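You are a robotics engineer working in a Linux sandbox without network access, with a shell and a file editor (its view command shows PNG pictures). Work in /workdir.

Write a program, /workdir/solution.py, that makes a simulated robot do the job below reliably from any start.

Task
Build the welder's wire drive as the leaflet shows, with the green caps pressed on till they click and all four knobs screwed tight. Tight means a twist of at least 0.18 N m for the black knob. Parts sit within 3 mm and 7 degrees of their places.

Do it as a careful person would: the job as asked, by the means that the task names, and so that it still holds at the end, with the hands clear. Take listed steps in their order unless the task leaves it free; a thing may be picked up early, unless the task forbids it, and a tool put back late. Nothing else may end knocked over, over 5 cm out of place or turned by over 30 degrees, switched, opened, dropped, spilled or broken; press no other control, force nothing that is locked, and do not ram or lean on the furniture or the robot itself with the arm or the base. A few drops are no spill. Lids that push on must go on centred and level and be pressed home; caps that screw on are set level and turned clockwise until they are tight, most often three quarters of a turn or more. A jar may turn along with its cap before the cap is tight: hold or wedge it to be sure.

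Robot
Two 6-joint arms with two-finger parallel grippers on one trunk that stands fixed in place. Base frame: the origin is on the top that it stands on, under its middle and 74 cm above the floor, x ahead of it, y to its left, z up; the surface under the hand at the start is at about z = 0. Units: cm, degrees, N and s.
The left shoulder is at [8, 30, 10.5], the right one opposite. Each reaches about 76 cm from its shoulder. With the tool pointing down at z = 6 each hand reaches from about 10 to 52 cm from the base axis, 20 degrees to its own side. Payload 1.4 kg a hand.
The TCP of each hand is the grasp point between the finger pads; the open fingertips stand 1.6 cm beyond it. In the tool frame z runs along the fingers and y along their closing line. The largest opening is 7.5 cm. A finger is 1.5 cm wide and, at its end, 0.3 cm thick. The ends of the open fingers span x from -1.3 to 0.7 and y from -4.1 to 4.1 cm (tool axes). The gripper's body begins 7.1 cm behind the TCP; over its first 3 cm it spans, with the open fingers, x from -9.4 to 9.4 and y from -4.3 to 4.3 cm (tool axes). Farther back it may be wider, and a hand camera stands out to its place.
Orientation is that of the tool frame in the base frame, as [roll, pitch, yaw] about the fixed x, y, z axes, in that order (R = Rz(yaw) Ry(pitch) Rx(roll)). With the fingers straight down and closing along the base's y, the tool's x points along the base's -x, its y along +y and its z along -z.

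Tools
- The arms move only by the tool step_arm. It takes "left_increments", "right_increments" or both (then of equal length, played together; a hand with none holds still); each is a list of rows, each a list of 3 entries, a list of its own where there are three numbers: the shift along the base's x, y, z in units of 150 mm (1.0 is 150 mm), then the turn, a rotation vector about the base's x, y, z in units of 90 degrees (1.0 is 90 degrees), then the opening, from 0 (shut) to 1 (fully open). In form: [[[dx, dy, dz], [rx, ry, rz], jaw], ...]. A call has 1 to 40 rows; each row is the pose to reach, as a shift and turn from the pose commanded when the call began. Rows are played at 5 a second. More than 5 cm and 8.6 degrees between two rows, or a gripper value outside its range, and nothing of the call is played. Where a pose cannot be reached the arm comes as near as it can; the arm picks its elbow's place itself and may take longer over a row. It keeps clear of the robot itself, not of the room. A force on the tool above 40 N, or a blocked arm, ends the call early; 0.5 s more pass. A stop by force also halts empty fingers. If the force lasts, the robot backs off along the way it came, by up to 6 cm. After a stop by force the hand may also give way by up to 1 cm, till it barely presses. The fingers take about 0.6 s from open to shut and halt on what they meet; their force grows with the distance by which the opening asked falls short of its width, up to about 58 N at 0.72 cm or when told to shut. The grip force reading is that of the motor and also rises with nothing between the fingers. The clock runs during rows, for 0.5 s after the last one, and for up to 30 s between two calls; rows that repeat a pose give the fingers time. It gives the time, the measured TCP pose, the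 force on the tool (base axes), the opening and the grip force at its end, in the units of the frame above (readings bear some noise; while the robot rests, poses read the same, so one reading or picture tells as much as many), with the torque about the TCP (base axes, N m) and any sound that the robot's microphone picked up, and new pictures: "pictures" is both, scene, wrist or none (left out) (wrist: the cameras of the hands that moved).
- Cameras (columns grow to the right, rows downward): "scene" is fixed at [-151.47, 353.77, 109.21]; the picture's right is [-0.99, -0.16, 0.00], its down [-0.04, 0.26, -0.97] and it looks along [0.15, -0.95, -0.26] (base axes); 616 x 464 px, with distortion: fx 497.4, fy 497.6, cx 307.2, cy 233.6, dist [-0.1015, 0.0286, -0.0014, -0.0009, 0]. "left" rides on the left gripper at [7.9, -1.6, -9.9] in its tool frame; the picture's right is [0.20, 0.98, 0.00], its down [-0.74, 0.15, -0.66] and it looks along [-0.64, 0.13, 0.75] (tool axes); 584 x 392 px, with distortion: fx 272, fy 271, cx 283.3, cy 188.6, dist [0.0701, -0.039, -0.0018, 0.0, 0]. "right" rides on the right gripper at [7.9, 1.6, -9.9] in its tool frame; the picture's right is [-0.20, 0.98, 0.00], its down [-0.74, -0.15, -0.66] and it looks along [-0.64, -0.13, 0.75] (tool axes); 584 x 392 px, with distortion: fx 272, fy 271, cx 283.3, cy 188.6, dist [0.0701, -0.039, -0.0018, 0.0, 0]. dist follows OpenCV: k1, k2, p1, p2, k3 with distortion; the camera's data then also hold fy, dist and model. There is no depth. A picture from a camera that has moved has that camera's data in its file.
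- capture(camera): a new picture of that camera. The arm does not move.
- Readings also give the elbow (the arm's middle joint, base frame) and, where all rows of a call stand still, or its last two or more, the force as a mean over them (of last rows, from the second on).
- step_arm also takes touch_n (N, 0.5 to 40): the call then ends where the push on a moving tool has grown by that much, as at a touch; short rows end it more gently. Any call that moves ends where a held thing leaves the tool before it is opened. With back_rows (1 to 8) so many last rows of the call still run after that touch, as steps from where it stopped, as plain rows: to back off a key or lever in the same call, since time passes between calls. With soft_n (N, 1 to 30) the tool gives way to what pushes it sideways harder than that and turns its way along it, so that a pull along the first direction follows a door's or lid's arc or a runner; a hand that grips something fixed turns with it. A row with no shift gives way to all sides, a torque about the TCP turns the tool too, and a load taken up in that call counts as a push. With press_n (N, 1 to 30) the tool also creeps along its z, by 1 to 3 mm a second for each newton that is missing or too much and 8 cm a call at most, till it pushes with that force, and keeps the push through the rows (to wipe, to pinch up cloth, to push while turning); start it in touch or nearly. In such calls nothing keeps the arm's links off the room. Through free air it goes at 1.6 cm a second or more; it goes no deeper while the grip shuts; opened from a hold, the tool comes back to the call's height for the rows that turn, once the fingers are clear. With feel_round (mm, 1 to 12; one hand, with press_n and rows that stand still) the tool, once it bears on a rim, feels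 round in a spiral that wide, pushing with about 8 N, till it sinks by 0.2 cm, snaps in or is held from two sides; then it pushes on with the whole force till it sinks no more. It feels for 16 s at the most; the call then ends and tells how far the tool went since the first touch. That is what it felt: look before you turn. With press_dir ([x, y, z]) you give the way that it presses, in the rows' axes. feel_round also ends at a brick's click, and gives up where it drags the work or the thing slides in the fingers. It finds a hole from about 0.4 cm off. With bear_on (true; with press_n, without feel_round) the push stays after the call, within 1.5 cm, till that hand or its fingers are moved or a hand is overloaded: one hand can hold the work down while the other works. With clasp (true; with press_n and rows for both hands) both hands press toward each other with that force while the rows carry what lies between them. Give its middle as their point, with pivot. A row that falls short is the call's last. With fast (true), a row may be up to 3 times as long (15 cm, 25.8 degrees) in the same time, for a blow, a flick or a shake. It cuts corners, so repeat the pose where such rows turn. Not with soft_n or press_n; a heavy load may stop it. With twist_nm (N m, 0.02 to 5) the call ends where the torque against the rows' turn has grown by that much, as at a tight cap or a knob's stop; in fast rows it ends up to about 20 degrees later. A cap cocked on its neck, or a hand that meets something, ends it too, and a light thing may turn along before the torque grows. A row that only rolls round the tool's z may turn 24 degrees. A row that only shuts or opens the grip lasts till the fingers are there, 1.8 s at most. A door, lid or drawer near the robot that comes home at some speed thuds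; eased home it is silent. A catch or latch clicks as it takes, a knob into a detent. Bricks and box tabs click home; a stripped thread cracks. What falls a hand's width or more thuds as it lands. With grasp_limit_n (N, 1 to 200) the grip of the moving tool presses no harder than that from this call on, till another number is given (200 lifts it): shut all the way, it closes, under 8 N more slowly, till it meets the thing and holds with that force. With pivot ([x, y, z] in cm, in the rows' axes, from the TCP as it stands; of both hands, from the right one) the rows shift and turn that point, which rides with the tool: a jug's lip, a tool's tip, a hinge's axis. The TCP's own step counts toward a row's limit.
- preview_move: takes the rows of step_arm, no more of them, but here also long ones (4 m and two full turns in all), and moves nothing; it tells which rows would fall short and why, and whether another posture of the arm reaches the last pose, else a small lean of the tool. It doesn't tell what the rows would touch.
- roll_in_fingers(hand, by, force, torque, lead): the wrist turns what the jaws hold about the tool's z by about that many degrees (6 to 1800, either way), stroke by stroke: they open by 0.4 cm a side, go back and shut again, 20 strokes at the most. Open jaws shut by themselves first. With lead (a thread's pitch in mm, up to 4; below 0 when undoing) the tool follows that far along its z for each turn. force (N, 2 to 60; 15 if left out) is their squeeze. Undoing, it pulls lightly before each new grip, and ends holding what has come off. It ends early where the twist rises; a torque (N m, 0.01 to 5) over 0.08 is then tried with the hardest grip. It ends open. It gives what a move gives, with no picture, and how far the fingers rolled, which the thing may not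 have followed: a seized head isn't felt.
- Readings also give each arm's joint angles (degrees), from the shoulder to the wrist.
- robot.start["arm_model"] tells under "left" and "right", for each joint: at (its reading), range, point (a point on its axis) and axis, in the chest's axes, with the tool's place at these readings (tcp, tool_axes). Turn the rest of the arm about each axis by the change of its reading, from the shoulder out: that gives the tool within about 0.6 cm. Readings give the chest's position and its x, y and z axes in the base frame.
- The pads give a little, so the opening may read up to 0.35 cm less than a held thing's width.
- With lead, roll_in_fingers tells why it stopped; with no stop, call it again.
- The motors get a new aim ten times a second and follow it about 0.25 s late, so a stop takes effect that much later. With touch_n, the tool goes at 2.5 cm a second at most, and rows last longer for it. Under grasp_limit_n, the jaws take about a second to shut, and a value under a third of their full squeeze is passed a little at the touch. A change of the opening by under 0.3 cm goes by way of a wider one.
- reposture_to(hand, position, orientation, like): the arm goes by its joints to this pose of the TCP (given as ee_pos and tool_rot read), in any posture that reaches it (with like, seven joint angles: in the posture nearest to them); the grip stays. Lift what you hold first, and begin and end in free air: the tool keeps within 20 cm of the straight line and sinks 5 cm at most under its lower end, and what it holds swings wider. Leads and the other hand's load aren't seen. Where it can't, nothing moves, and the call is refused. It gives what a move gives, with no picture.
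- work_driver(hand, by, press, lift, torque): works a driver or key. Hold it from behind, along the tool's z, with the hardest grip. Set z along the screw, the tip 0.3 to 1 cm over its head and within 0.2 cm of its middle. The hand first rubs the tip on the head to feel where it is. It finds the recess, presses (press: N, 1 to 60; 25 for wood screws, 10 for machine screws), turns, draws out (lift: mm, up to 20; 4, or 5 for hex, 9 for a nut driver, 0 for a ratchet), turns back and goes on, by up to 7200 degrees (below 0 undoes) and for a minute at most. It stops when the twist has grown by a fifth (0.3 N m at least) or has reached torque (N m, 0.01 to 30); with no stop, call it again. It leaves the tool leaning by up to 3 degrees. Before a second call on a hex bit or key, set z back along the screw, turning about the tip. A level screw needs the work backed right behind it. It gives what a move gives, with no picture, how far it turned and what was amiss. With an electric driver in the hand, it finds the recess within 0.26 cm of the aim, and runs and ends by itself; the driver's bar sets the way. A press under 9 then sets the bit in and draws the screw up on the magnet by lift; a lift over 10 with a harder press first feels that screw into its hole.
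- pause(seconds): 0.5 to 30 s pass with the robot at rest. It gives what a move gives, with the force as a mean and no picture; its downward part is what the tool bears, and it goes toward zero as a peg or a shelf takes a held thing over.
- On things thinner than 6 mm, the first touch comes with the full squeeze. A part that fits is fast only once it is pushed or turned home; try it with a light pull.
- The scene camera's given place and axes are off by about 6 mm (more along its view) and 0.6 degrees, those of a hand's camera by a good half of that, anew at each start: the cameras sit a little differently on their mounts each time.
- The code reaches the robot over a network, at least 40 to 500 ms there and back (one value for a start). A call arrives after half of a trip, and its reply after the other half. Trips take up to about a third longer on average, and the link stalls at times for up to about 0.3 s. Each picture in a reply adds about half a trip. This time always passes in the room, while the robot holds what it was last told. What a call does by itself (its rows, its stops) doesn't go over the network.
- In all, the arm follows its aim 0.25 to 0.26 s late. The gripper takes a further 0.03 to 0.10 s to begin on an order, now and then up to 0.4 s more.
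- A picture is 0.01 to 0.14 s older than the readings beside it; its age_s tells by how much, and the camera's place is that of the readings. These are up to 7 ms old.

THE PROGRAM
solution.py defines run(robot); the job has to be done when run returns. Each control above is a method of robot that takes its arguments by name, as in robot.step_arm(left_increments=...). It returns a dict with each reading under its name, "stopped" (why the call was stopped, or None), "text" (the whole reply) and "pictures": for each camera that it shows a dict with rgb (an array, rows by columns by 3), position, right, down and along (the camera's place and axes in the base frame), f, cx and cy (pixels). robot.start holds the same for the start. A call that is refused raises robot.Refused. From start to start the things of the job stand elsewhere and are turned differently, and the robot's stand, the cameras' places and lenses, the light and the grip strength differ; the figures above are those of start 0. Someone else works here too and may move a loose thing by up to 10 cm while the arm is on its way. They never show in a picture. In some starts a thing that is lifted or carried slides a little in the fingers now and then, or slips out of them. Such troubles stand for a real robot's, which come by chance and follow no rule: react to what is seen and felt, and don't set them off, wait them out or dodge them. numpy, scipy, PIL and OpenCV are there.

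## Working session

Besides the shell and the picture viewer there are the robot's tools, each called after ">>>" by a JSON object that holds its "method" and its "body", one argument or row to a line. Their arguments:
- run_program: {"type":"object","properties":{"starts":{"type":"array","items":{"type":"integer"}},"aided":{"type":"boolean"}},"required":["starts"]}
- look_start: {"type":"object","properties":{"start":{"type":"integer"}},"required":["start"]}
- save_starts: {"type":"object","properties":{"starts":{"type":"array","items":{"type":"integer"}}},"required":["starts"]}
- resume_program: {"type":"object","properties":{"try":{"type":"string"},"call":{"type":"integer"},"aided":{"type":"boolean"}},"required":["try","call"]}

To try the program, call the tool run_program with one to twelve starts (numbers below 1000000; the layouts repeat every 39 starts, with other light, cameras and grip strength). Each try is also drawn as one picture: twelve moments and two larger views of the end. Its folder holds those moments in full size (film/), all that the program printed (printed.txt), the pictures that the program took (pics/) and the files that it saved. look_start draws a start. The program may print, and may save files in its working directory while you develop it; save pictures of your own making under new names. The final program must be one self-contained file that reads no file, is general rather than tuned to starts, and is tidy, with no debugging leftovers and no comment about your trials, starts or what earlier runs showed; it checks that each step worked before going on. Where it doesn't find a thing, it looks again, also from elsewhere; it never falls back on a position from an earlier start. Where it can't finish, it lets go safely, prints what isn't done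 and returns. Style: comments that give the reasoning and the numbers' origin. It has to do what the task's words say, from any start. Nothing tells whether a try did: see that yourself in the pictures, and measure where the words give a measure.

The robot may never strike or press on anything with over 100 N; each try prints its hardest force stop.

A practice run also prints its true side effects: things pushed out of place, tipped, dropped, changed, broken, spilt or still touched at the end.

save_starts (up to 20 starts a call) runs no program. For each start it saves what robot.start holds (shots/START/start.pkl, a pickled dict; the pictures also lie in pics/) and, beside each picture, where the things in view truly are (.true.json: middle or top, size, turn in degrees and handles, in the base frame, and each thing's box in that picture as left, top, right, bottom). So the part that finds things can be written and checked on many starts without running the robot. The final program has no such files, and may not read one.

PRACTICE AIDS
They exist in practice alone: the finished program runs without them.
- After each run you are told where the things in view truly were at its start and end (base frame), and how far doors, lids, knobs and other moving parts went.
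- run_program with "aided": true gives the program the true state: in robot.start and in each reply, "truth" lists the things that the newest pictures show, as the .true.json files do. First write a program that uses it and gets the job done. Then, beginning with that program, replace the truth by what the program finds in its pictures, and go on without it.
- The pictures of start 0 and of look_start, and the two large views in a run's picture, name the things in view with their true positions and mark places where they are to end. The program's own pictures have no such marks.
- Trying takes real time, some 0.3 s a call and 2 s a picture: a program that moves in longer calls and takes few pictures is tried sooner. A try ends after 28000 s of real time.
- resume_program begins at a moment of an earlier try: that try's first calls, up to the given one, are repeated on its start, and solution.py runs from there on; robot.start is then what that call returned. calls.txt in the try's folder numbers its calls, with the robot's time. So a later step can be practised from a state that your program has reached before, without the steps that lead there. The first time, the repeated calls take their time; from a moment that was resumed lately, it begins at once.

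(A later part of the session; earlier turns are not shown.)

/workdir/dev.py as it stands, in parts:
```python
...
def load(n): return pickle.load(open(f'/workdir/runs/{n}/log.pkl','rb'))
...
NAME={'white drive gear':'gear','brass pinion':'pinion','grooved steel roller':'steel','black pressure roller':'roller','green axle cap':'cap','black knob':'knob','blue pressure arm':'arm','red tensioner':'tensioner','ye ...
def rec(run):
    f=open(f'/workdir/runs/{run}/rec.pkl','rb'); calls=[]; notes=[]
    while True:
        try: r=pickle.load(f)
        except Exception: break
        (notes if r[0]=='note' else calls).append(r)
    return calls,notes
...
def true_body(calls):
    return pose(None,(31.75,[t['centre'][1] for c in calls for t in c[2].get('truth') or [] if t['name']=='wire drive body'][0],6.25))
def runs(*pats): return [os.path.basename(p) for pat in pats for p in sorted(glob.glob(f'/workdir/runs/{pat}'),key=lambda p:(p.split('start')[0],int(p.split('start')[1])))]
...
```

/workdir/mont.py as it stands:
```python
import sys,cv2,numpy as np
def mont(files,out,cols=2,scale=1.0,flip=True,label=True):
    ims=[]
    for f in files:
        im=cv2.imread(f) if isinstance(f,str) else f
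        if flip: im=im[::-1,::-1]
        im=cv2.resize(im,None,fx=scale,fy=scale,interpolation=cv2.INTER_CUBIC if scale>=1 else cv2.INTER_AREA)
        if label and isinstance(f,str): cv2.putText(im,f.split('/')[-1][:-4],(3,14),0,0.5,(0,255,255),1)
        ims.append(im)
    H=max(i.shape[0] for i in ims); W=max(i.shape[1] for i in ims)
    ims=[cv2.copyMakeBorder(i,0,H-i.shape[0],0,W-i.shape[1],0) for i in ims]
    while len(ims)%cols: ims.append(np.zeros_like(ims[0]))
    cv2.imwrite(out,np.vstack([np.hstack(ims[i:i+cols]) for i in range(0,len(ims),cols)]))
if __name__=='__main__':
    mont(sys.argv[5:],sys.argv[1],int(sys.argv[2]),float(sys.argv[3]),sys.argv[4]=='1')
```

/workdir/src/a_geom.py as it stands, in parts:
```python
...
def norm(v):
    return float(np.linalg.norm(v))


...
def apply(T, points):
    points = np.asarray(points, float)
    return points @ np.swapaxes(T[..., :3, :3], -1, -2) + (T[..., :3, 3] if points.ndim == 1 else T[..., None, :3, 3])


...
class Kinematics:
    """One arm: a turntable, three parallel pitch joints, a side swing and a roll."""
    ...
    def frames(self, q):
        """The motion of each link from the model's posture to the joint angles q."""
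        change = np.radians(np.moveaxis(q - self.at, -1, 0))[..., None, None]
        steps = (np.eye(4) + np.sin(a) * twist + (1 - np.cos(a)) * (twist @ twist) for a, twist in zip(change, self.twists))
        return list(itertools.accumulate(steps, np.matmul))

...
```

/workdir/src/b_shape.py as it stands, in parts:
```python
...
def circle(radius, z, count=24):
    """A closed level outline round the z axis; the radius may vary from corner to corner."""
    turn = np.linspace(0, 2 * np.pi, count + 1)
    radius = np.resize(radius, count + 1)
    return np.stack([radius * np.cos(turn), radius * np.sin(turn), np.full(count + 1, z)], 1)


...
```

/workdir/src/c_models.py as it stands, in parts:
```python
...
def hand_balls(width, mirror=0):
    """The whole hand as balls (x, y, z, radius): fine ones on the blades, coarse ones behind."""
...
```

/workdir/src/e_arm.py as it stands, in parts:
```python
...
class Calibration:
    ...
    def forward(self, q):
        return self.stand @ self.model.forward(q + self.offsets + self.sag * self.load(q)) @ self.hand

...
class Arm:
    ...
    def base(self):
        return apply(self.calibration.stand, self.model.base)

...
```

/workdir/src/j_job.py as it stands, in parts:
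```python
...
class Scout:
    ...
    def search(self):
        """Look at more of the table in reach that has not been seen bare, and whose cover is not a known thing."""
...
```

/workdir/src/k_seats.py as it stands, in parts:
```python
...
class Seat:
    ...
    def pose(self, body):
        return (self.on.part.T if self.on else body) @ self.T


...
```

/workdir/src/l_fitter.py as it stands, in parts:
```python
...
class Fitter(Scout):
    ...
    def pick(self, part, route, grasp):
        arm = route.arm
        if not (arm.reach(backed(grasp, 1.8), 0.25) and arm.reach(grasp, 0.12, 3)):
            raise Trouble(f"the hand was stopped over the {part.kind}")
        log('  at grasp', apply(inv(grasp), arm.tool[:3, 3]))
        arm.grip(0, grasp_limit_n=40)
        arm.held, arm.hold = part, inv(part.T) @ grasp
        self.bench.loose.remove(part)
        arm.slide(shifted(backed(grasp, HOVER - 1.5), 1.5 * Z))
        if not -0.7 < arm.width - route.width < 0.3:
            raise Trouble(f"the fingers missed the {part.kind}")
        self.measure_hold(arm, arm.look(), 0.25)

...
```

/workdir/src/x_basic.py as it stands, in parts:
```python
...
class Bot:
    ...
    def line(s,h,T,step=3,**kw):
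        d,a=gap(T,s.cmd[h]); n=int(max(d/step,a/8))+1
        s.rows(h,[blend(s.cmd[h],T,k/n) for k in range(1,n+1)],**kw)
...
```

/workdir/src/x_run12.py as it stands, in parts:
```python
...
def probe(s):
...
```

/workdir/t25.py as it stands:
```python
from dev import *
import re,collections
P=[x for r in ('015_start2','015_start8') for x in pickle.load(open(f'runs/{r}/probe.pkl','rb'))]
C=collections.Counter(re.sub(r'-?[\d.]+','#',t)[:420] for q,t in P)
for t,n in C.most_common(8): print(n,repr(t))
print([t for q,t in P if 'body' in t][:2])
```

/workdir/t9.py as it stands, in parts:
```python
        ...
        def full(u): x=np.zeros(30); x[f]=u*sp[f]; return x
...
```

```bash
cd /workdir && cat >> t25.py <<'E'
calls,_=rec('015_start2'); st=calls[0][2]; M=Kinematics(st['arm_model']['right'],pose(np.array(st["chest axes"]).T,st["chest position"])); print(M.points)
im=np.full((700,1400,3),255,'uint8'); B=hand_balls(5.2,1); R=[]
for q,t in P:
    if 'every' in t: bad=0
    elif re.search(r"short: row 3 \(row 3: the arm would meet",t): bad=1
    else: continue
    T=M.forward(q); p=apply(T,B[:,:3]); d=np.linalg.norm(p[:,:2]-M.base[:2],axis=1)-B[:,3]; i=d.argmin(); col=(0,0,255) if bad else (0,160,0)
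    cv2.circle(im,(int(350-(T[1,3]+20)*11),int(400-T[0,3]*11)),3,col,-1)
    cv2.circle(im,(int(800+d[i]*30),int(680-p[i,2]*25)),3 if i<len(B)-3 else 5,col,-1 if i<len(B)-3 else 1); R.append((bad,d[i],p[i,2],i-len(B),*q))
for x in range(0,16,2): cv2.line(im,(800+30*x,0),(800+30*x,700),(220,220,220)); cv2.putText(im,str(x),(800+30*x,695),0,.4,(0,0,0))
for z in range(0,26,5): cv2.putText(im,str(z),(720,680-25*z),0,.4,(0,0,0))
for y,x in((-30,6),(0,0)): cv2.circle(im,(350-(y+20)*11,400-x*11),8,(0,0,0))
cv2.imwrite('pics/m.png',im)
R=np.array(R); print(R[(R[:,0]==1)&(R[:,1]>4.5)].round(1))
E
rm pics/m.png; python3 t25.py | tail -n +10
```

```text
[[  6.02 -29.98   6.42]
 [  8.02 -29.96  10.51]
 [ 19.8  -29.88  34.14]
 [ 44.97 -29.71  35.81]
 [ 48.72 -29.69  28.31]
 [ 44.67 -29.69  24.88]]
[[   1.     8.4    0.3  -50.    81.2   -6.9  142.3   59.2   89.2   37.6]
 [   1.     6.9   14.9   -3.    89.1    7.   135.1   71.6  101.7   20.1]
 [   1.     8.9    1.8  -50.   -73.3   -3.5  137.2   64.5   96.3   43. ]
 [   1.     7.1    5.2  -50.   -69.1    2.2  131.3   78.6   98.3   60.4]
 [   1.     5.8   18.3   -3.    85.1  -23.1  136.2   70.3   83.2   18.8]
 [   1.     5.7   18.7   -3.   -85.5    2.6  131.6   78.1   83.1  -21.9]
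 [   1.     5.    11.6   -3.   -65.5  -27.   152.6   51.2  103.7  -31. ]
 [   1.     4.6   12.2  -18.   -98.5  -38.9  143.7   73.2   92.1   45.1]
 [   1.     6.    11.    -3.   -40.7  -13.5  142.5   48.3   87.2  -22.8]
 [   1.     6.5    9.   -18.    61.5  -26.3  148.    63.5   99.8   39.8]
 [   1.     6.5    4.4  -86.    56.     3.5  134.    75.7   76.8  -52.9]
 [   1.     5.    11.3  -18.   -53.3  -39.   146.6   71.5   83.8   62.1]
 [   1.     6.5    3.6  -87.   -70.4   -3.3  136.8   77.2   78.9  -86.9]
 [   1.     6.9   13.6   -3.   -97.7   -2.2  137.3   63.2   82.8  -33.8]
 [   1.     5.5    8.2  -18.   -66.7  -33.   150.8   64.3   99.1   74.2]
 [   1.     5.2   14.1   -8.    20.2  -45.4  146.2   69.1   79.8   34.9]
 [   1.     4.8   16.8   -4.   -78.2  -53.4  161.    58.1   87.9   79.8]
 [   1.     7.     4.1  -89.    53.    -5.9  136.2   81.3   72.3 -108.8]
 [   1.     7.5    3.9  -50.  -119.5   -1.9  134.8   72.    89.2   41.3]
 [   1.     6.9    8.7  -18.    71.   -28.5  148.1   61.6   90.2   58.9]
 [   1.     5.3   13.7   -3.   -77.1  -42.2  147.3   63.    88.4  -41.5]
 [   1.     4.8    5.   -86.   -44.6  -22.   141.1   78.    82.1  -71.1]
 [   1.     4.6    9.1  -56.   -40.4  -24.7  149.    72.    80.9  -97.7]
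 [   1.     6.7   11.2  -18.   -72.4  -20.2  140.9   72.    95.7   61.5]
 [   1.    21.6   10.7  -18.    79.5   10.8  113.1   64.7   84.1   60.3]
 [   1.    35.5   11.8   -3.    87.7   28.7   94.6   45.6   84.5   56.3]
 [   1.     5.2   14.5   -3.    75.8  -17.4  136.7   57.4   88.6  -15.9]
 [   1.    36.5   14.2   -3.    92.1   51.4   58.9   79.9  102.9  -52.6]
 [   1.     5.1   12.1   -3.    71.6   -9.7  140.5   52.5   75.3  -10.4]
 [   1.    31.5   10.5  -21.    85.3   29.4   87.4   72.5   89.4   97.6]
 [   1.     7.3   11.2  -18.  -104.8  -20.7  140.5   70.    85.9   41.2]
 [   1.     7.8    2.8  -50.    71.1   -3.   139.2   67.7  106.    37.9]
 [   1.     5.     8.   -18.   -47.   -21.4  150.9   64.7   81.3   57.1]
 [   1.     5.1   11.1  -54.    33.5  -35.3  145.4   70.1   92.5  -41.9]
 [   1.     5.5    7.1  -19.   -24.3  -32.4  154.5   60.8   82.6   67.2]
 [   1.     5.1   16.4   -3.   -88.2   -9.9  139.6   71.7   93.6   19.3]
 [   1.     5.6   12.6   -8.   -86.1  -46.9  151.1   65.9   79.4   62.2]
 [   1.     5.     6.2  -77.    59.1   -4.4  140.4   81.5   90.1  -86.3]
 [   1.     7.8   17.1   -3.    86.1    2.2  129.3   72.6   85.6  -27.4]
 [   1.     6.6    1.2  -50.   -89.7    6.3  137.7   66.4   92.9   47.7]
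 [   1.     7.2    1.   -50.   -88.    -9.1  143.7   61.8   83.8   33.1]
 [   1.     5.8   14.4   -3.   -75.4  -20.1  138.4   54.3  102.   -17.5]
 [   1.     4.7   13.7   -3.    68.1  -15.2  146.    66.6   82.4  -40.1]
 [   1.     6.5   18.1   -3.  -111.4  -23.5  136.3   70.5   86.1   23.1]
 [   1.     5.5    7.1  -50.  -112.4  -24.1  136.4   79.9   92.8   49.3]
 [   1.     6.3   15.7   -1.    30.4  -39.6  152.    58.9   76.9   32.3]
 [   1.     5.1    2.7  -50.    48.8  -13.8  143.9   68.3   83.9   26.6]
 [   1.     5.7    0.5  -50.    89.3  -14.2  147.2   61.6   94.9   44.4]
 [   1.    20.5   12.9   -3.    86.6   11.3  115.2   47.1   80.8   23.1]
 [   1.    20.9    6.9  -21.    74.9    4.9  126.7   50.    87.7   94.2]
 [   1.     6.    17.3   -4.    53.4  -52.6  160.5   50.4   78.6  107.6]
 [   1.    27.     9.   -21.    80.6   11.9  113.1   51.5   77.7   92.7]
 [   1.    22.9   18.5   -4.    88.9   -2.2  131.1   35.3   95.4  -85.3]
 [   1.    18.    10.7   -3.    78.8   11.6  120.1   39.    59.5   -0.3]
 [   1.    19.     9.7  -19.    77.7   11.   118.7   68.7   84.2   81.2]
 [   1.    23.8   10.7   -3.    83.6   13.2  116.4   45.8   88.5  -57.4]]
```

View /workdir/pics/m.png

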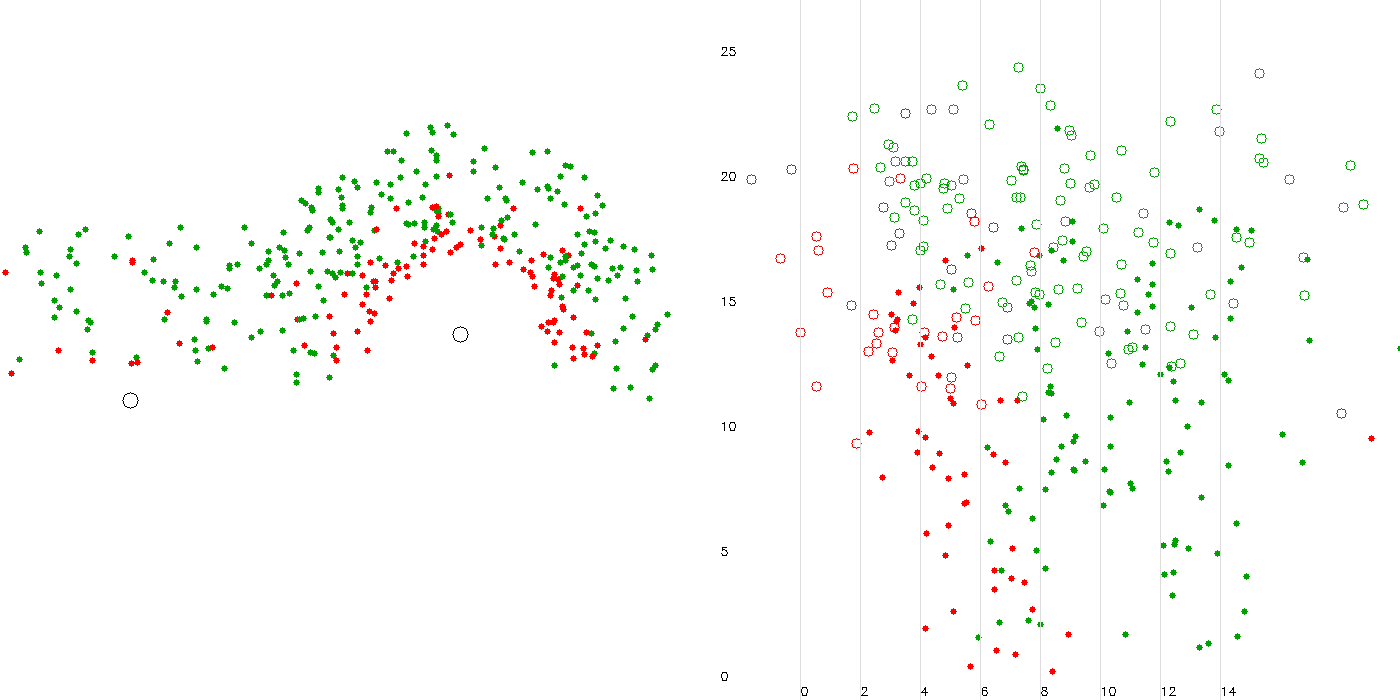

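```bash
cd /workdir && cat > t26.py <<'E'
from dev import *
import re
from scipy.optimize import differential_evolution
P=[x for r in ('015_start2','015_start8') for x in pickle.load(open(f'runs/{r}/probe.pkl','rb'))]
calls,_=rec('015_start2'); st=calls[0][2]; M=Kinematics(st['arm_model']['right'],pose(np.array(st["chest axes"]).T,st["chest position"]))
B=hand_balls(5.2,1); Q=[];y=[];sh=[]
for q,t in P:
    if 'every' in t: y.append(0); sh.append((0,0))
    elif re.search(r"short: row 3 \(row 3: the arm would meet",t): y.append(1); sh.append([float(x) for x in re.search(r'by ([\d.]+) cm and ([\d.]+)',t).groups()])
    else: continue
    Q.append(q)
Q=np.array(Q);y=np.array(y); T=M.forward(Q); p=apply(T,B[:,:3]); F=M.frames(Q); S=apply(F[1],M.points[1]); E=apply(F[2],M.points[2])
def seg(a,b):
    a=np.broadcast_to(a,(len(Q),3))[:,None];b=np.broadcast_to(b,(len(Q),3))[:,None]; s=np.clip(((p-a)*(b-a)).sum(2)/((b-a)**2).sum(2),0,1); return (np.linalg.norm(p-a-s[...,None]*(b-a),axis=2)-B[:,3])
def bx(c,h): return (np.linalg.norm(np.maximum(abs(p-c)-h,0),axis=2)-B[:,3]).min(1)
d1=seg(M.base,M.base+6*Z).min(1); d2=seg(S,S+.01).min(1); d3=seg(S,E).min(1)
def feats(v): return np.c_[d1-v[0],d2-v[1],d3-v[2],seg(v[3]*X,v[3]*X+60*Z).min(1)-v[4],bx(M.base+v[8]*X,[v[5],v[6],v[7]])-1]
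def loss(v): m=feats(v).min(1); return np.sum(np.minimum(np.logaddexp(0,np.where(y,m,-m)*3),6))
r=differential_evolution(loss,[(2,9),(2,10),(1,8),(-4,4),(1,9),(2,9),(2,9),(0,4),(-3,3)],seed=0,maxiter=70,popsize=10); print(r.x,r.fun)
f=feats(r.x); m=f.min(1)
for i in np.flatnonzero((m>0)==(y==1)): print(y[i],f[i].round(1),T[i,:3,3].round(1),Q[i].round(),sh[i])
print(len(y),y.sum(),np.bincount(f.argmin(1)[y==1]))
E
python3 t26.py
```

```text
[ 5.33  4.59  3.2  -3.92  3.69  4.45  9.    4.   -1.94] 64.90588239301033
1 [4.1 2.8 3.2 8.2 0.6] [  3.6 -18.8   7.2] [ 85. -23. 136.  70.  83.  19.] [0.8, 1.0]
1 [30.2 29.  23.7  0.4 25.4] [ 2.4 10.8  1.6] [88. 29. 95. 46. 84. 56.] [13.9, 4.0]
1 [3.9 0.  1.  8.6 4.2] [ 10.6 -15.1   4.7] [ 76. -17. 137.  57.  89. -16.] [0.6, 0.0]
0 [21.4 18.6 17.3 -1.7 18.2] [ 3.8 -0.6 13.2] [ 88.   6.  97.  81.  94. 105.] (0, 0)
1 [32.  30.1 16.6  9.3 27.9] [11.6 11.3  2.1] [ 92.  51.  59.  80. 103. -53.] [1.5, 2.0]
1 [26.5 24.9 20.7  4.1 22.2] [4.5 6.5 4.1] [85. 29. 87. 72. 89. 98.] [2.4, 4.0]
1 [ 2.7  1.5  0.6 15.8  0.9] [  9.6 -21.5   7.1] [ 61. -31. 139.  72.  90.  14.] [0.7, 0.0]
0 [ 1.9 -0.4  1.  30.9  4.6] [  3.1 -38.6  10.9] [-127.  -30.  131.   85.   91.   47.] (0, 0)
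0 [ 2.9 -0.3  0.3 28.5  0.3] [ 13.  -38.2   4.1] [-58. -26. 144.  62.  88.  13.] (0, 0)
0 [ 1.6 -0.1  1.3 14.2  1. ] [ 12.3 -20.7   3.9] [ 28. -32. 148.  63.  84.  52.] (0, 0)
1 [ 4.2  0.7  1.8 32.9  4.8] [  5.5 -46.9   5.2] [-75. -20. 138.  54. 102. -18.] [0.3, 0.0]
1 [ 3.9  2.6  3.7 34.2  0.6] [  4.7 -41.3   7.2] [-111.  -23.  136.   70.   86.   23.] [0.6, 0.0]
1 [16.2 14.2 14.7  0.2 12.5] [ 3.4 -0.7  2.8] [ 87.  11. 115.  47.  81.  23.] [8.0, 6.0]
1 [2.  0.7 2.1 8.3 0. ] [  9.5 -12.9   3.9] [ 53. -53. 161.  50.  79. 108.] [0.4, 0.0]
1 [21.9 20.5 20.7  0.4 17.6] [3.6 3.4 4.5] [ 81.  12. 113.  52.  78.  93.] [2.6, 3.0]
1 [18.5 17.1 18.   2.6 14. ] [12.5 -0.2  3.5] [ 89.  -2. 131.  35.  95. -85.] [1.6, 1.0]
1 [13.2 11.5 12.5  0.3  9.9] [ 3.3 -0.1  2.4] [ 79.  12. 120.  39.  60.  -0.] [4.7, 10.0]
0 [25.3 23.1 19.5 -1.5 21.1] [ 4.3  3.4 10.8] [80. 23. 85. 79. 77. 58.] (0, 0)
0 [22.2 19.5 19.9 -0.1 18.2] [7.5 6.8 4.3] [ 86.  -1. 132.  18. 102.  97.] (0, 0)
1 [18.8 17.3 18.1  3.6 15. ] [12.7 -0.2  1. ] [ 84.  13. 116.  46.  88. -57.] [2.6, 1.0]
346 100 [ 2 49  9 11 29]
```

```bash
cd /workdir && for r in runs/011_* runs/012_* runs/013_*; do echo $r $(grep -m1 -E "\['(right|left)'" $r/log.txt | cut -c1-150); done; cat runs/013_start4/log.txt | cut -c1-200 | head -20; cat t21.py; grep -E ">>|TROUBLE" runs/012_start2/log.txt | grep -v "first touch" | cut -c1-220; ls shots | wc -l
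```

```text
runs/011_start0 113 315s c29 ['left', 'right'] ['pinion', 'steel'] 20 47
runs/011_start1 113 325s c34 ['right', 'left'] ['arm'] 19 45
runs/011_start2 32 81s c11 ['right'] ['pinion', 'arm', 'tensioner', 'orange', 'steel', 'roller', 'cap', 'knob'] 7 15
runs/011_start23 30 83s c10 ['right'] ['pinion', 'gear', 'arm', 'tensioner', 'yellow', 'steel', 'roller', 'cap', 'knob'] 7 14
runs/011_start4 26 70s c8 ['right'] ['pinion', 'gear', 'arm', 'tensioner', 'yellow', 'orange', 'steel', 'roller', 'knob'] 7 12
runs/011_start5 26 73s c9 ['right'] ['pinion', 'gear', 'arm', 'tensioner', 'yellow', 'steel', 'roller', 'cap', 'knob'] 5 12
runs/011_start6 113 307s c34 ['left', 'right'] ['knob'] 20 48
runs/011_start7 106 301s c36 ['right', 'left'] [] 21 45
runs/011_start8 105 301s c31 ['right', 'left'] ['yellow'] 18 45
runs/011_start9 105 275s c35 ['right', 'left'] ['pinion', 'arm'] 19 44
runs/012_start0 87 222s c22 ['left', 'right'] [] 20 37
runs/012_start2 101 289s c29 ['right'] ['steel', 'roller', 'knob'] 17 48
runs/013_start4 23 49s c26 ['right'] ['roller', 'knob'] 7 11
runs/013_start9 35 92s c13 ['right', 'left'] [] 15 16
23 49s c26 ['right'] ['roller', 'knob'] 7 11
23 49s c26 STATE 48.8
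23 49s c27 TROUBLE no free way for the left arm
23 49s c27 TROUBLE no free way for the left arm
23 49s c27 TROUBLE no free way for the left arm
23 49s c28 TROUBLE no free way for the left arm
23 49s c28 STATE 48.8
23 49s c28 TROUBLE no free way for the left arm
23 49s c29 TROUBLE no free way for the left arm
23 49s c29 TROUBLE no free way for the left arm
23 49s c29 TROUBLE no free way for the left arm
23 49s c29 STATE 48.8
23 49s c30 TROUBLE no free way for the left arm
23 49s c30 TROUBLE no free way for the left arm
23 49s c30 TROUBLE no free way for the left arm
23 49s c30 TROUBLE no free way for the left arm
23 49s c30 STATE 48.8
23 49s c30 Traceback (most recent call last):
  File "solution.py", line 1775, in run
    part=min((p for p in s.bench.loose if p.kind==seat.kind),key=lambda p:s.route(p,seat).cost+3*p.failures)
from dev import *
from multiprocessing import Pool
cv2.setNumThreads(1)
def survey(run):
    calls,notes=rec(run); s=Scout(Fake(calls[0][2])); b=s.bench
    for _,tag,d in notes:
        if tag!='notice': continue
        if d['built']: break
        s.link.reply=[c[2] for c in calls[:d['n']+1] if c[0]!='capture'][-1]; b.body=d['body']
        for a,st in zip(b.arms,d['stands']): a.calibration.stand=st; a.aim=a.joints
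        a=[a for a in b.arms if a.name==d['h']][0]; a.mount=d['mount']; p=pic_of(calls[d['n']]); v=View(p,d['camera']); b.notice(a,v)
    return s
def one(run):
    s=survey(run); b=s.bench; out=[run]
    for a in b.arms: a.aim=PARK
    for seat in leaflet():
        G=seat.pose(b.body); t0=time.process_time()
        P=[p for p in b.loose if p.kind==seat.kind]
        if P:
            p=min(P,key=lambda p:norm(p.middle-G[:3,3])); line=f'{seat.kind:9s} {p.middle} r{p.rest}'
            for hop in range(4):
                r=Route(b,b.arms,p,G,seat.entry+1)
                if r.cost==np.inf: line+=f' NONE {r.costs[0].min():.1f} {r.costs[1].min():.1f}'; break
                line+=f' | {r.arm.name[0]} c{r.cost:.1f} lean{angle((p.T@r.hold)[:3,2],-Z):.0f} pitch{angle(r.hold[:3,2],-Z):.0f} w{r.width} +{r.opening-r.width:.1f} n{len(r.stances)} ({r.costs[1].min():.1f},{r.costs[0].min():.1f})'
                if r.stop is None: break
                p.T=r.stop; line+=f' ->{p.middle.round()[:2]}r{p.rest}'
            b.loose.remove(p); out.append(line+f' {time.process_time()-t0:.1f}s')
        seat.part=Part(seat.kind,G); b.built.append(seat.part)
    return '\n'.join(out)
if __name__=='__main__': print('\n'.join(Pool(2).map(one,runs(*sys.argv[1:]),1)))
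69 188s c22    >> None | right hand out of reach, approached as far as the arm can: row 16 (row 16: joint 6 at its end (1 is at the shoulder); short by 0.9 cm and 3.0 degrees)
121 336s c31    >> None | right hand out of reach, approached as far as the arm can: row 23 (row 23: the arm would meet the robot's body; short by 0.3 cm and 8.0 degrees)
121 336s c31 TROUBLE the right arm was stopped on its way: None
142 379s c33    >> stopped in row 10 (right hand): the arm was blocked (arm near the robot's body); the commanded pose is now the measured one | stops so far: 1 | stopped in row 10 (right hand): the arm was blocked (arm 
142 379s c33 TROUBLE the right arm was stopped on its way: stopped in row 10 (right hand): the arm was blocked (arm near the robot's body); the commanded pose is now the measured one
143 381s c34    >> None | right hand out of reach, approached as far as the arm can: row 2 (row 2: the arm would meet the robot's body; short by 0.6 cm and 1.0 degrees) | stops so far: 1
143 381s c34 TROUBLE the right arm was stopped on its way: None
144 382s c34    >> None | right hand out of reach, approached as far as the arm can: row 2 (row 2: the arm would meet the robot's body; short by 0.7 cm and 2.0 degrees) | stops so far: 1
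144 382s c34 TROUBLE the right arm was stopped on its way: None
145 384s c35    >> None | right hand out of reach, approached as far as the arm can: row 2 (row 2: the arm would meet the robot's body; short by 0.4 cm and 1.0 degrees) | stops so far: 1
145 384s c35 TROUBLE the right arm was stopped on its way: None
146 386s c36    >> None | right hand out of reach, approached as far as the arm can: row 2 (row 2: the arm would meet the robot's body; short by 0.5 cm and 1.0 degrees) | stops so far: 1
146 386s c36 TROUBLE the right arm was stopped on its way: None
147 387s c36    >> None | right hand out of reach, approached as far as the arm can: row 2 (row 2: the arm would meet the robot's body; short by 0.5 cm and 1.0 degrees) | stops so far: 1
147 387s c36 TROUBLE the right arm was stopped on its way: None
148 391s c36    >> None | stops so far: 1
150 393s c37    >> None | stops so far: 1
151 394s c37    >> None | stops so far: 1
152 395s c37    >> None | stops so far: 1
153 396s c37    >> None | stops so far: 1
154 396s c37    >> None | stops so far: 1
155 397s c37    >> None | stops so far: 1
156 398s c37    >> None | stops so far: 1
157 400s c37    >> None | stops so far: 1
159 403s c37    >> None | stops so far: 1
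161 404s c38    >> None | stops so far: 1
162 405s c38    >> None | stops so far: 1
165 412s c38    >> None | stops so far: 1
166 413s c38    >> None | stops so far: 1
168 420s c38    >> None | stops so far: 1
170 422s c39    >> None | stops so far: 1
171 423s c39    >> None | stops so far: 1
172 424s c39    >> None | stops so far: 1
173 425s c39    >> None | stops so far: 1
174 426s c39    >> None | stops so far: 1
175 426s c39    >> None | stops so far: 1
176 428s c39    >> None | stops so far: 1
177 429s c39    >> None | stops so far: 1
179 435s c39    >> None | stops so far: 1
181 436s c39    >> None | stops so far: 1
182 436s c39    >> None | stops so far: 1
185 444s c39    >> None | stops so far: 1
186 446s c39    >> None | stops so far: 1
188 452s c40    >> None | stops so far: 1
190 454s c40    >> None | stops so far: 1
191 455s c40    >> None | stops so far: 1
192 456s c40    >> None | stops so far: 1
193 457s c40    >> None | stops so far: 1
194 459s c40    >> None | stops so far: 1
195 459s c40 TROUBLE the tensioner cannot be put in as it is held
196 460s c40    >> None | stops so far: 1
197 461s c40    >> None | stops so far: 1
198 468s c41    >> None | stops so far: 1
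200 470s c41    >> None | stops so far: 1
201 471s c41    >> None | stops so far: 1
202 472s c41    >> None | stops so far: 1
203 473s c41    >> None | stops so far: 1
204 474s c41    >> None | stops so far: 1
205 474s c41    >> None | stops so far: 1
206 476s c41    >> None | stops so far: 1
207 478s c41    >> None | stops so far: 1
209 481s c41    >> None | stops so far: 1
210 482s c41    >> None | stops so far: 1
211 483s c41    >> None | stops so far: 1
212 484s c41    >> None | stops so far: 1
213 485s c41    >> None | stops so far: 1
214 487s c41    >> None | stops so far: 1
215 493s c41    >> None | stops so far: 1
217 495s c42    >> None | stops so far: 1
218 496s c42    >> None | stops so far: 1
219 497s c42    >> None | stops so far: 1
220 498s c42    >> None | stops so far: 1
221 500s c42    >> None | stops so far: 1
223 507s c42    >> None | stops so far: 1
225 508s c43    >> None | stops so far: 1
226 509s c43    >> None | stops so far: 1
229 529s c43    >> None | stops so far: 1
230 531s c43    >> stopped in row 4 (right hand): the held thing left the tool; the commanded pose is now the measured one | stops so far: 1 | stopped in row 4 (right hand): the held thing left the tool; the commanded po
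232 537s c43    >> None | stops so far: 1
234 540s c44    >> None | stops so far: 1
236 542s c44    >> None | stops so far: 1
237 542s c44    >> None | stops so far: 1
238 543s c44    >> None | stops so far: 1
239 544s c45    >> None | stops so far: 1
240 545s c45    >> None | stops so far: 1
241 546s c45    >> None | stops so far: 1
242 548s c45    >> None | stops so far: 1
243 548s c45 TROUBLE the tensioner cannot be put in as it is held
244 549s c45    >> None | stops so far: 1
245 550s c45    >> None | stops so far: 1
246 552s c45    >> None | stops so far: 1
248 554s c45    >> None | stops so far: 1
250 556s c46    >> None | stops so far: 1
251 557s c46    >> None | stops so far: 1
252 558s c46    >> None | stops so far: 1
253 559s c46    >> None | stops so far: 1
254 560s c46    >> None | stops so far: 1
255 561s c46    >> None | stops so far: 1
256 563s c46    >> None | stops so far: 1
258 569s c46    >> None | stops so far: 1
260 570s c46    >> None | stops so far: 1
261 571s c46    >> None | stops so far: 1
262 572s c46    >> None | stops so far: 1
263 573s c46    >> None | stops so far: 1
266 592s c47    >> stopped in row 1 (right hand): the force on the tool passed its limit at 40 N (the readings are from after the stop); the commanded pose is now the measured one | stops so far: 2, the hardest at 40 N |
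267 593s c47    >> stopped in row 4 (right hand): the held thing left the tool; the commanded pose is now the measured one | stops so far: 2, the hardest at 40 N | stopped in row 4 (right hand): the held thing left the t
269 597s c47    >> None | stops so far: 2, the hardest at 40 N
271 598s c47    >> None | stops so far: 2, the hardest at 40 N
272 599s c47    >> None | stops so far: 2, the hardest at 40 N
273 600s c47    >> None | stops so far: 2, the hardest at 40 N
274 601s c47    >> None | stops so far: 2, the hardest at 40 N
275 602s c47    >> None | stops so far: 2, the hardest at 40 N
276 604s c48    >> None | stops so far: 2, the hardest at 40 N
278 608s c48    >> None | stops so far: 2, the hardest at 40 N
280 609s c48    >> None | stops so far: 2, the hardest at 40 N
281 609s c48    >> None | stops so far: 2, the hardest at 40 N
282 610s c48    >> None | stops so far: 2, the hardest at 40 N
283 611s c48    >> None | stops so far: 2, the hardest at 40 N
286 630s c48    >> None | stops so far: 2, the hardest at 40 N
287 632s c48    >> stopped in row 4 (right hand): the held thing left the tool; the commanded pose is now the measured one | stops so far: 2, the hardest at 40 N | stopped in row 4 (right hand): the held thing left the t
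289 636s c49    >> None | stops so far: 2, the hardest at 40 N
291 637s c49    >> None | stops so far: 2, the hardest at 40 N
292 638s c49    >> None | stops so far: 2, the hardest at 40 N
293 639s c49    >> None | stops so far: 2, the hardest at 40 N
294 641s c49    >> None | stops so far: 2, the hardest at 40 N
295 642s c49    >> None | stops so far: 2, the hardest at 40 N
297 649s c49    >> None | stops so far: 2, the hardest at 40 N
298 650s c49    >> None | stops so far: 2, the hardest at 40 N
299 651s c49    >> None | stops so far: 2, the hardest at 40 N
300 652s c49    >> None | stops so far: 2, the hardest at 40 N
301 654s c49    >> None | stops so far: 2, the hardest at 40 N
302 658s c49    >> None | stops so far: 2, the hardest at 40 N
304 661s c50    >> None | stops so far: 2, the hardest at 40 N
306 662s c50    >> None | stops so far: 2, the hardest at 40 N
307 663s c50    >> None | stops so far: 2, the hardest at 40 N
308 664s c50    >> None | stops so far: 2, the hardest at 40 N
309 665s c50    >> None | stops so far: 2, the hardest at 40 N
310 666s c50    >> None | stops so far: 2, the hardest at 40 N
311 668s c50    >> None | stops so far: 2, the hardest at 40 N
313 671s c50    >> None | stops so far: 2, the hardest at 40 N
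315 672s c51    >> None | stops so far: 2, the hardest at 40 N
316 673s c51    >> None | stops so far: 2, the hardest at 40 N
317 674s c51    >> None | stops so far: 2, the hardest at 40 N
318 675s c51    >> None | stops so far: 2, the hardest at 40 N
319 676s c51    >> None | stops so far: 2, the hardest at 40 N
322 695s c51    >> None | stops so far: 2, the hardest at 40 N
323 696s c51    >> None | stops so far: 2, the hardest at 40 N
325 700s c51    >> None | stops so far: 2, the hardest at 40 N
327 702s c52    >> None | stops so far: 2, the hardest at 40 N
328 702s c52    >> None | stops so far: 2, the hardest at 40 N
329 704s c52    >> None | stops so far: 2, the hardest at 40 N
330 704s c52    >> None | stops so far: 2, the hardest at 40 N
331 706s c52    >> None | stops so far: 2, the hardest at 40 N
332 707s c52    >> None | stops so far: 2, the hardest at 40 N
334 714s c52    >> None | stops so far: 2, the hardest at 40 N
336 716s c52    >> None | stops so far: 2, the hardest at 40 N
337 716s c52    >> None | stops so far: 2, the hardest at 40 N
340 735s c52    >> None | stops so far: 2, the hardest at 40 N
341 737s c52    >> None | stops so far: 2, the hardest at 40 N
40
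```

```bash
cd /workdir && cat > t27.py <<'E'
from dev import *
import json,collections
L=collections.defaultdict(list); BY={}
def add(n,t):
    if t['name']=='wire drive body': BY[n]=t['centre'][1]
    if t['name'] in NAME and t['centre'][2]<5 and all(norm(np.subtract(t['centre'],u['centre']))>1 for u in L[n]): L[n].append(t)
for f in glob.glob('shots/*/pics/*.true.json'):
    d=json.load(open(f)); d=d if isinstance(d,list) else next(v for v in d.values() if isinstance(v,list))
    for t in d: add(int(f.split('/')[1])%39,t)
for r in runs('011*','012*','013*'):
    calls,notes=rec(r)
    for c in calls:
        if 'grasp_limit_n' in c[1]: break
        for t in c[2].get('truth') or []: add(int(r.split('start')[1])%39,t)
im=np.full((560,1500,3),255,'uint8')
for n,ts in L.items():
    if n not in BY: continue
    for t in ts:
        x,y,_=t['centre']; col=(0,0,255) if BY[n]<-20 else (0,150,0) if BY[n]<10 else (255,0,0)
        cv2.circle(im,(int(350-(y-BY[n])*6),int(480-x*6)),2+2*(t['tilt']>8),col,-1); cv2.circle(im,(int(1050-y*5),int(480-x*5)),2,col,-1)
        if BY[n]<-20 and np.hypot(x-6,y+30)>55: print(n,BY[n],t['name'],x,y,round(np.hypot(x-6,y+30)))
for y in (-30,30):
    for r in (5,50,60): cv2.circle(im,(1050-y*5,480-30),r*5,(0,0,0))
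for y in range(-50,60,10): cv2.putText(im,str(y),(340-y*6,500),0,.4,(0,0,0))
for x in range(0,70,10): cv2.putText(im,str(x),(5,484-x*6),0,.4,(0,0,0))
cv2.imwrite('pics/m.png',im); print({n:len(L[n]) for n in sorted(L)})
E
rm pics/m.png; python3 t27.py
```

```text
23 -45.0 blue pressure arm 58.5 -72.1 67
23 -45.0 grooved steel roller 50.3 -80.9 67
23 -45.0 black pressure roller 36.5 -85.0 63
5 -35.0 red tensioner 49.8 -67.3 58
5 -35.0 black knob 47.0 -74.3 60
2 -35.0 grooved steel roller 49.2 6.4 56
2 -35.0 grooved steel roller 51.7 -71.3 62
2 -35.0 red tensioner 40.6 -73.9 56
20 -35.0 green axle cap 51.9 -60.5 55
4 -35.0 black pressure roller 45.2 -71.8 57
{0: 20, 1: 20, 2: 20, 3: 11, 4: 19, 5: 20, 6: 20, 7: 20, 8: 20, 9: 20, 10: 10, 11: 6, 12: 9, 13: 16, 14: 8, 15: 7, 16: 16, 17: 13, 18: 6, 19: 12, 20: 7, 21: 10, 22: 11, 23: 20, 24: 10, 25: 9, 26: 11, 27: 10, 28: 12, 29: 16, 30: 12, 31: 12, 32: 16, 33: 9, 34: 10, 35: 11, 36: 12, 37: 8, 38: 9}
```

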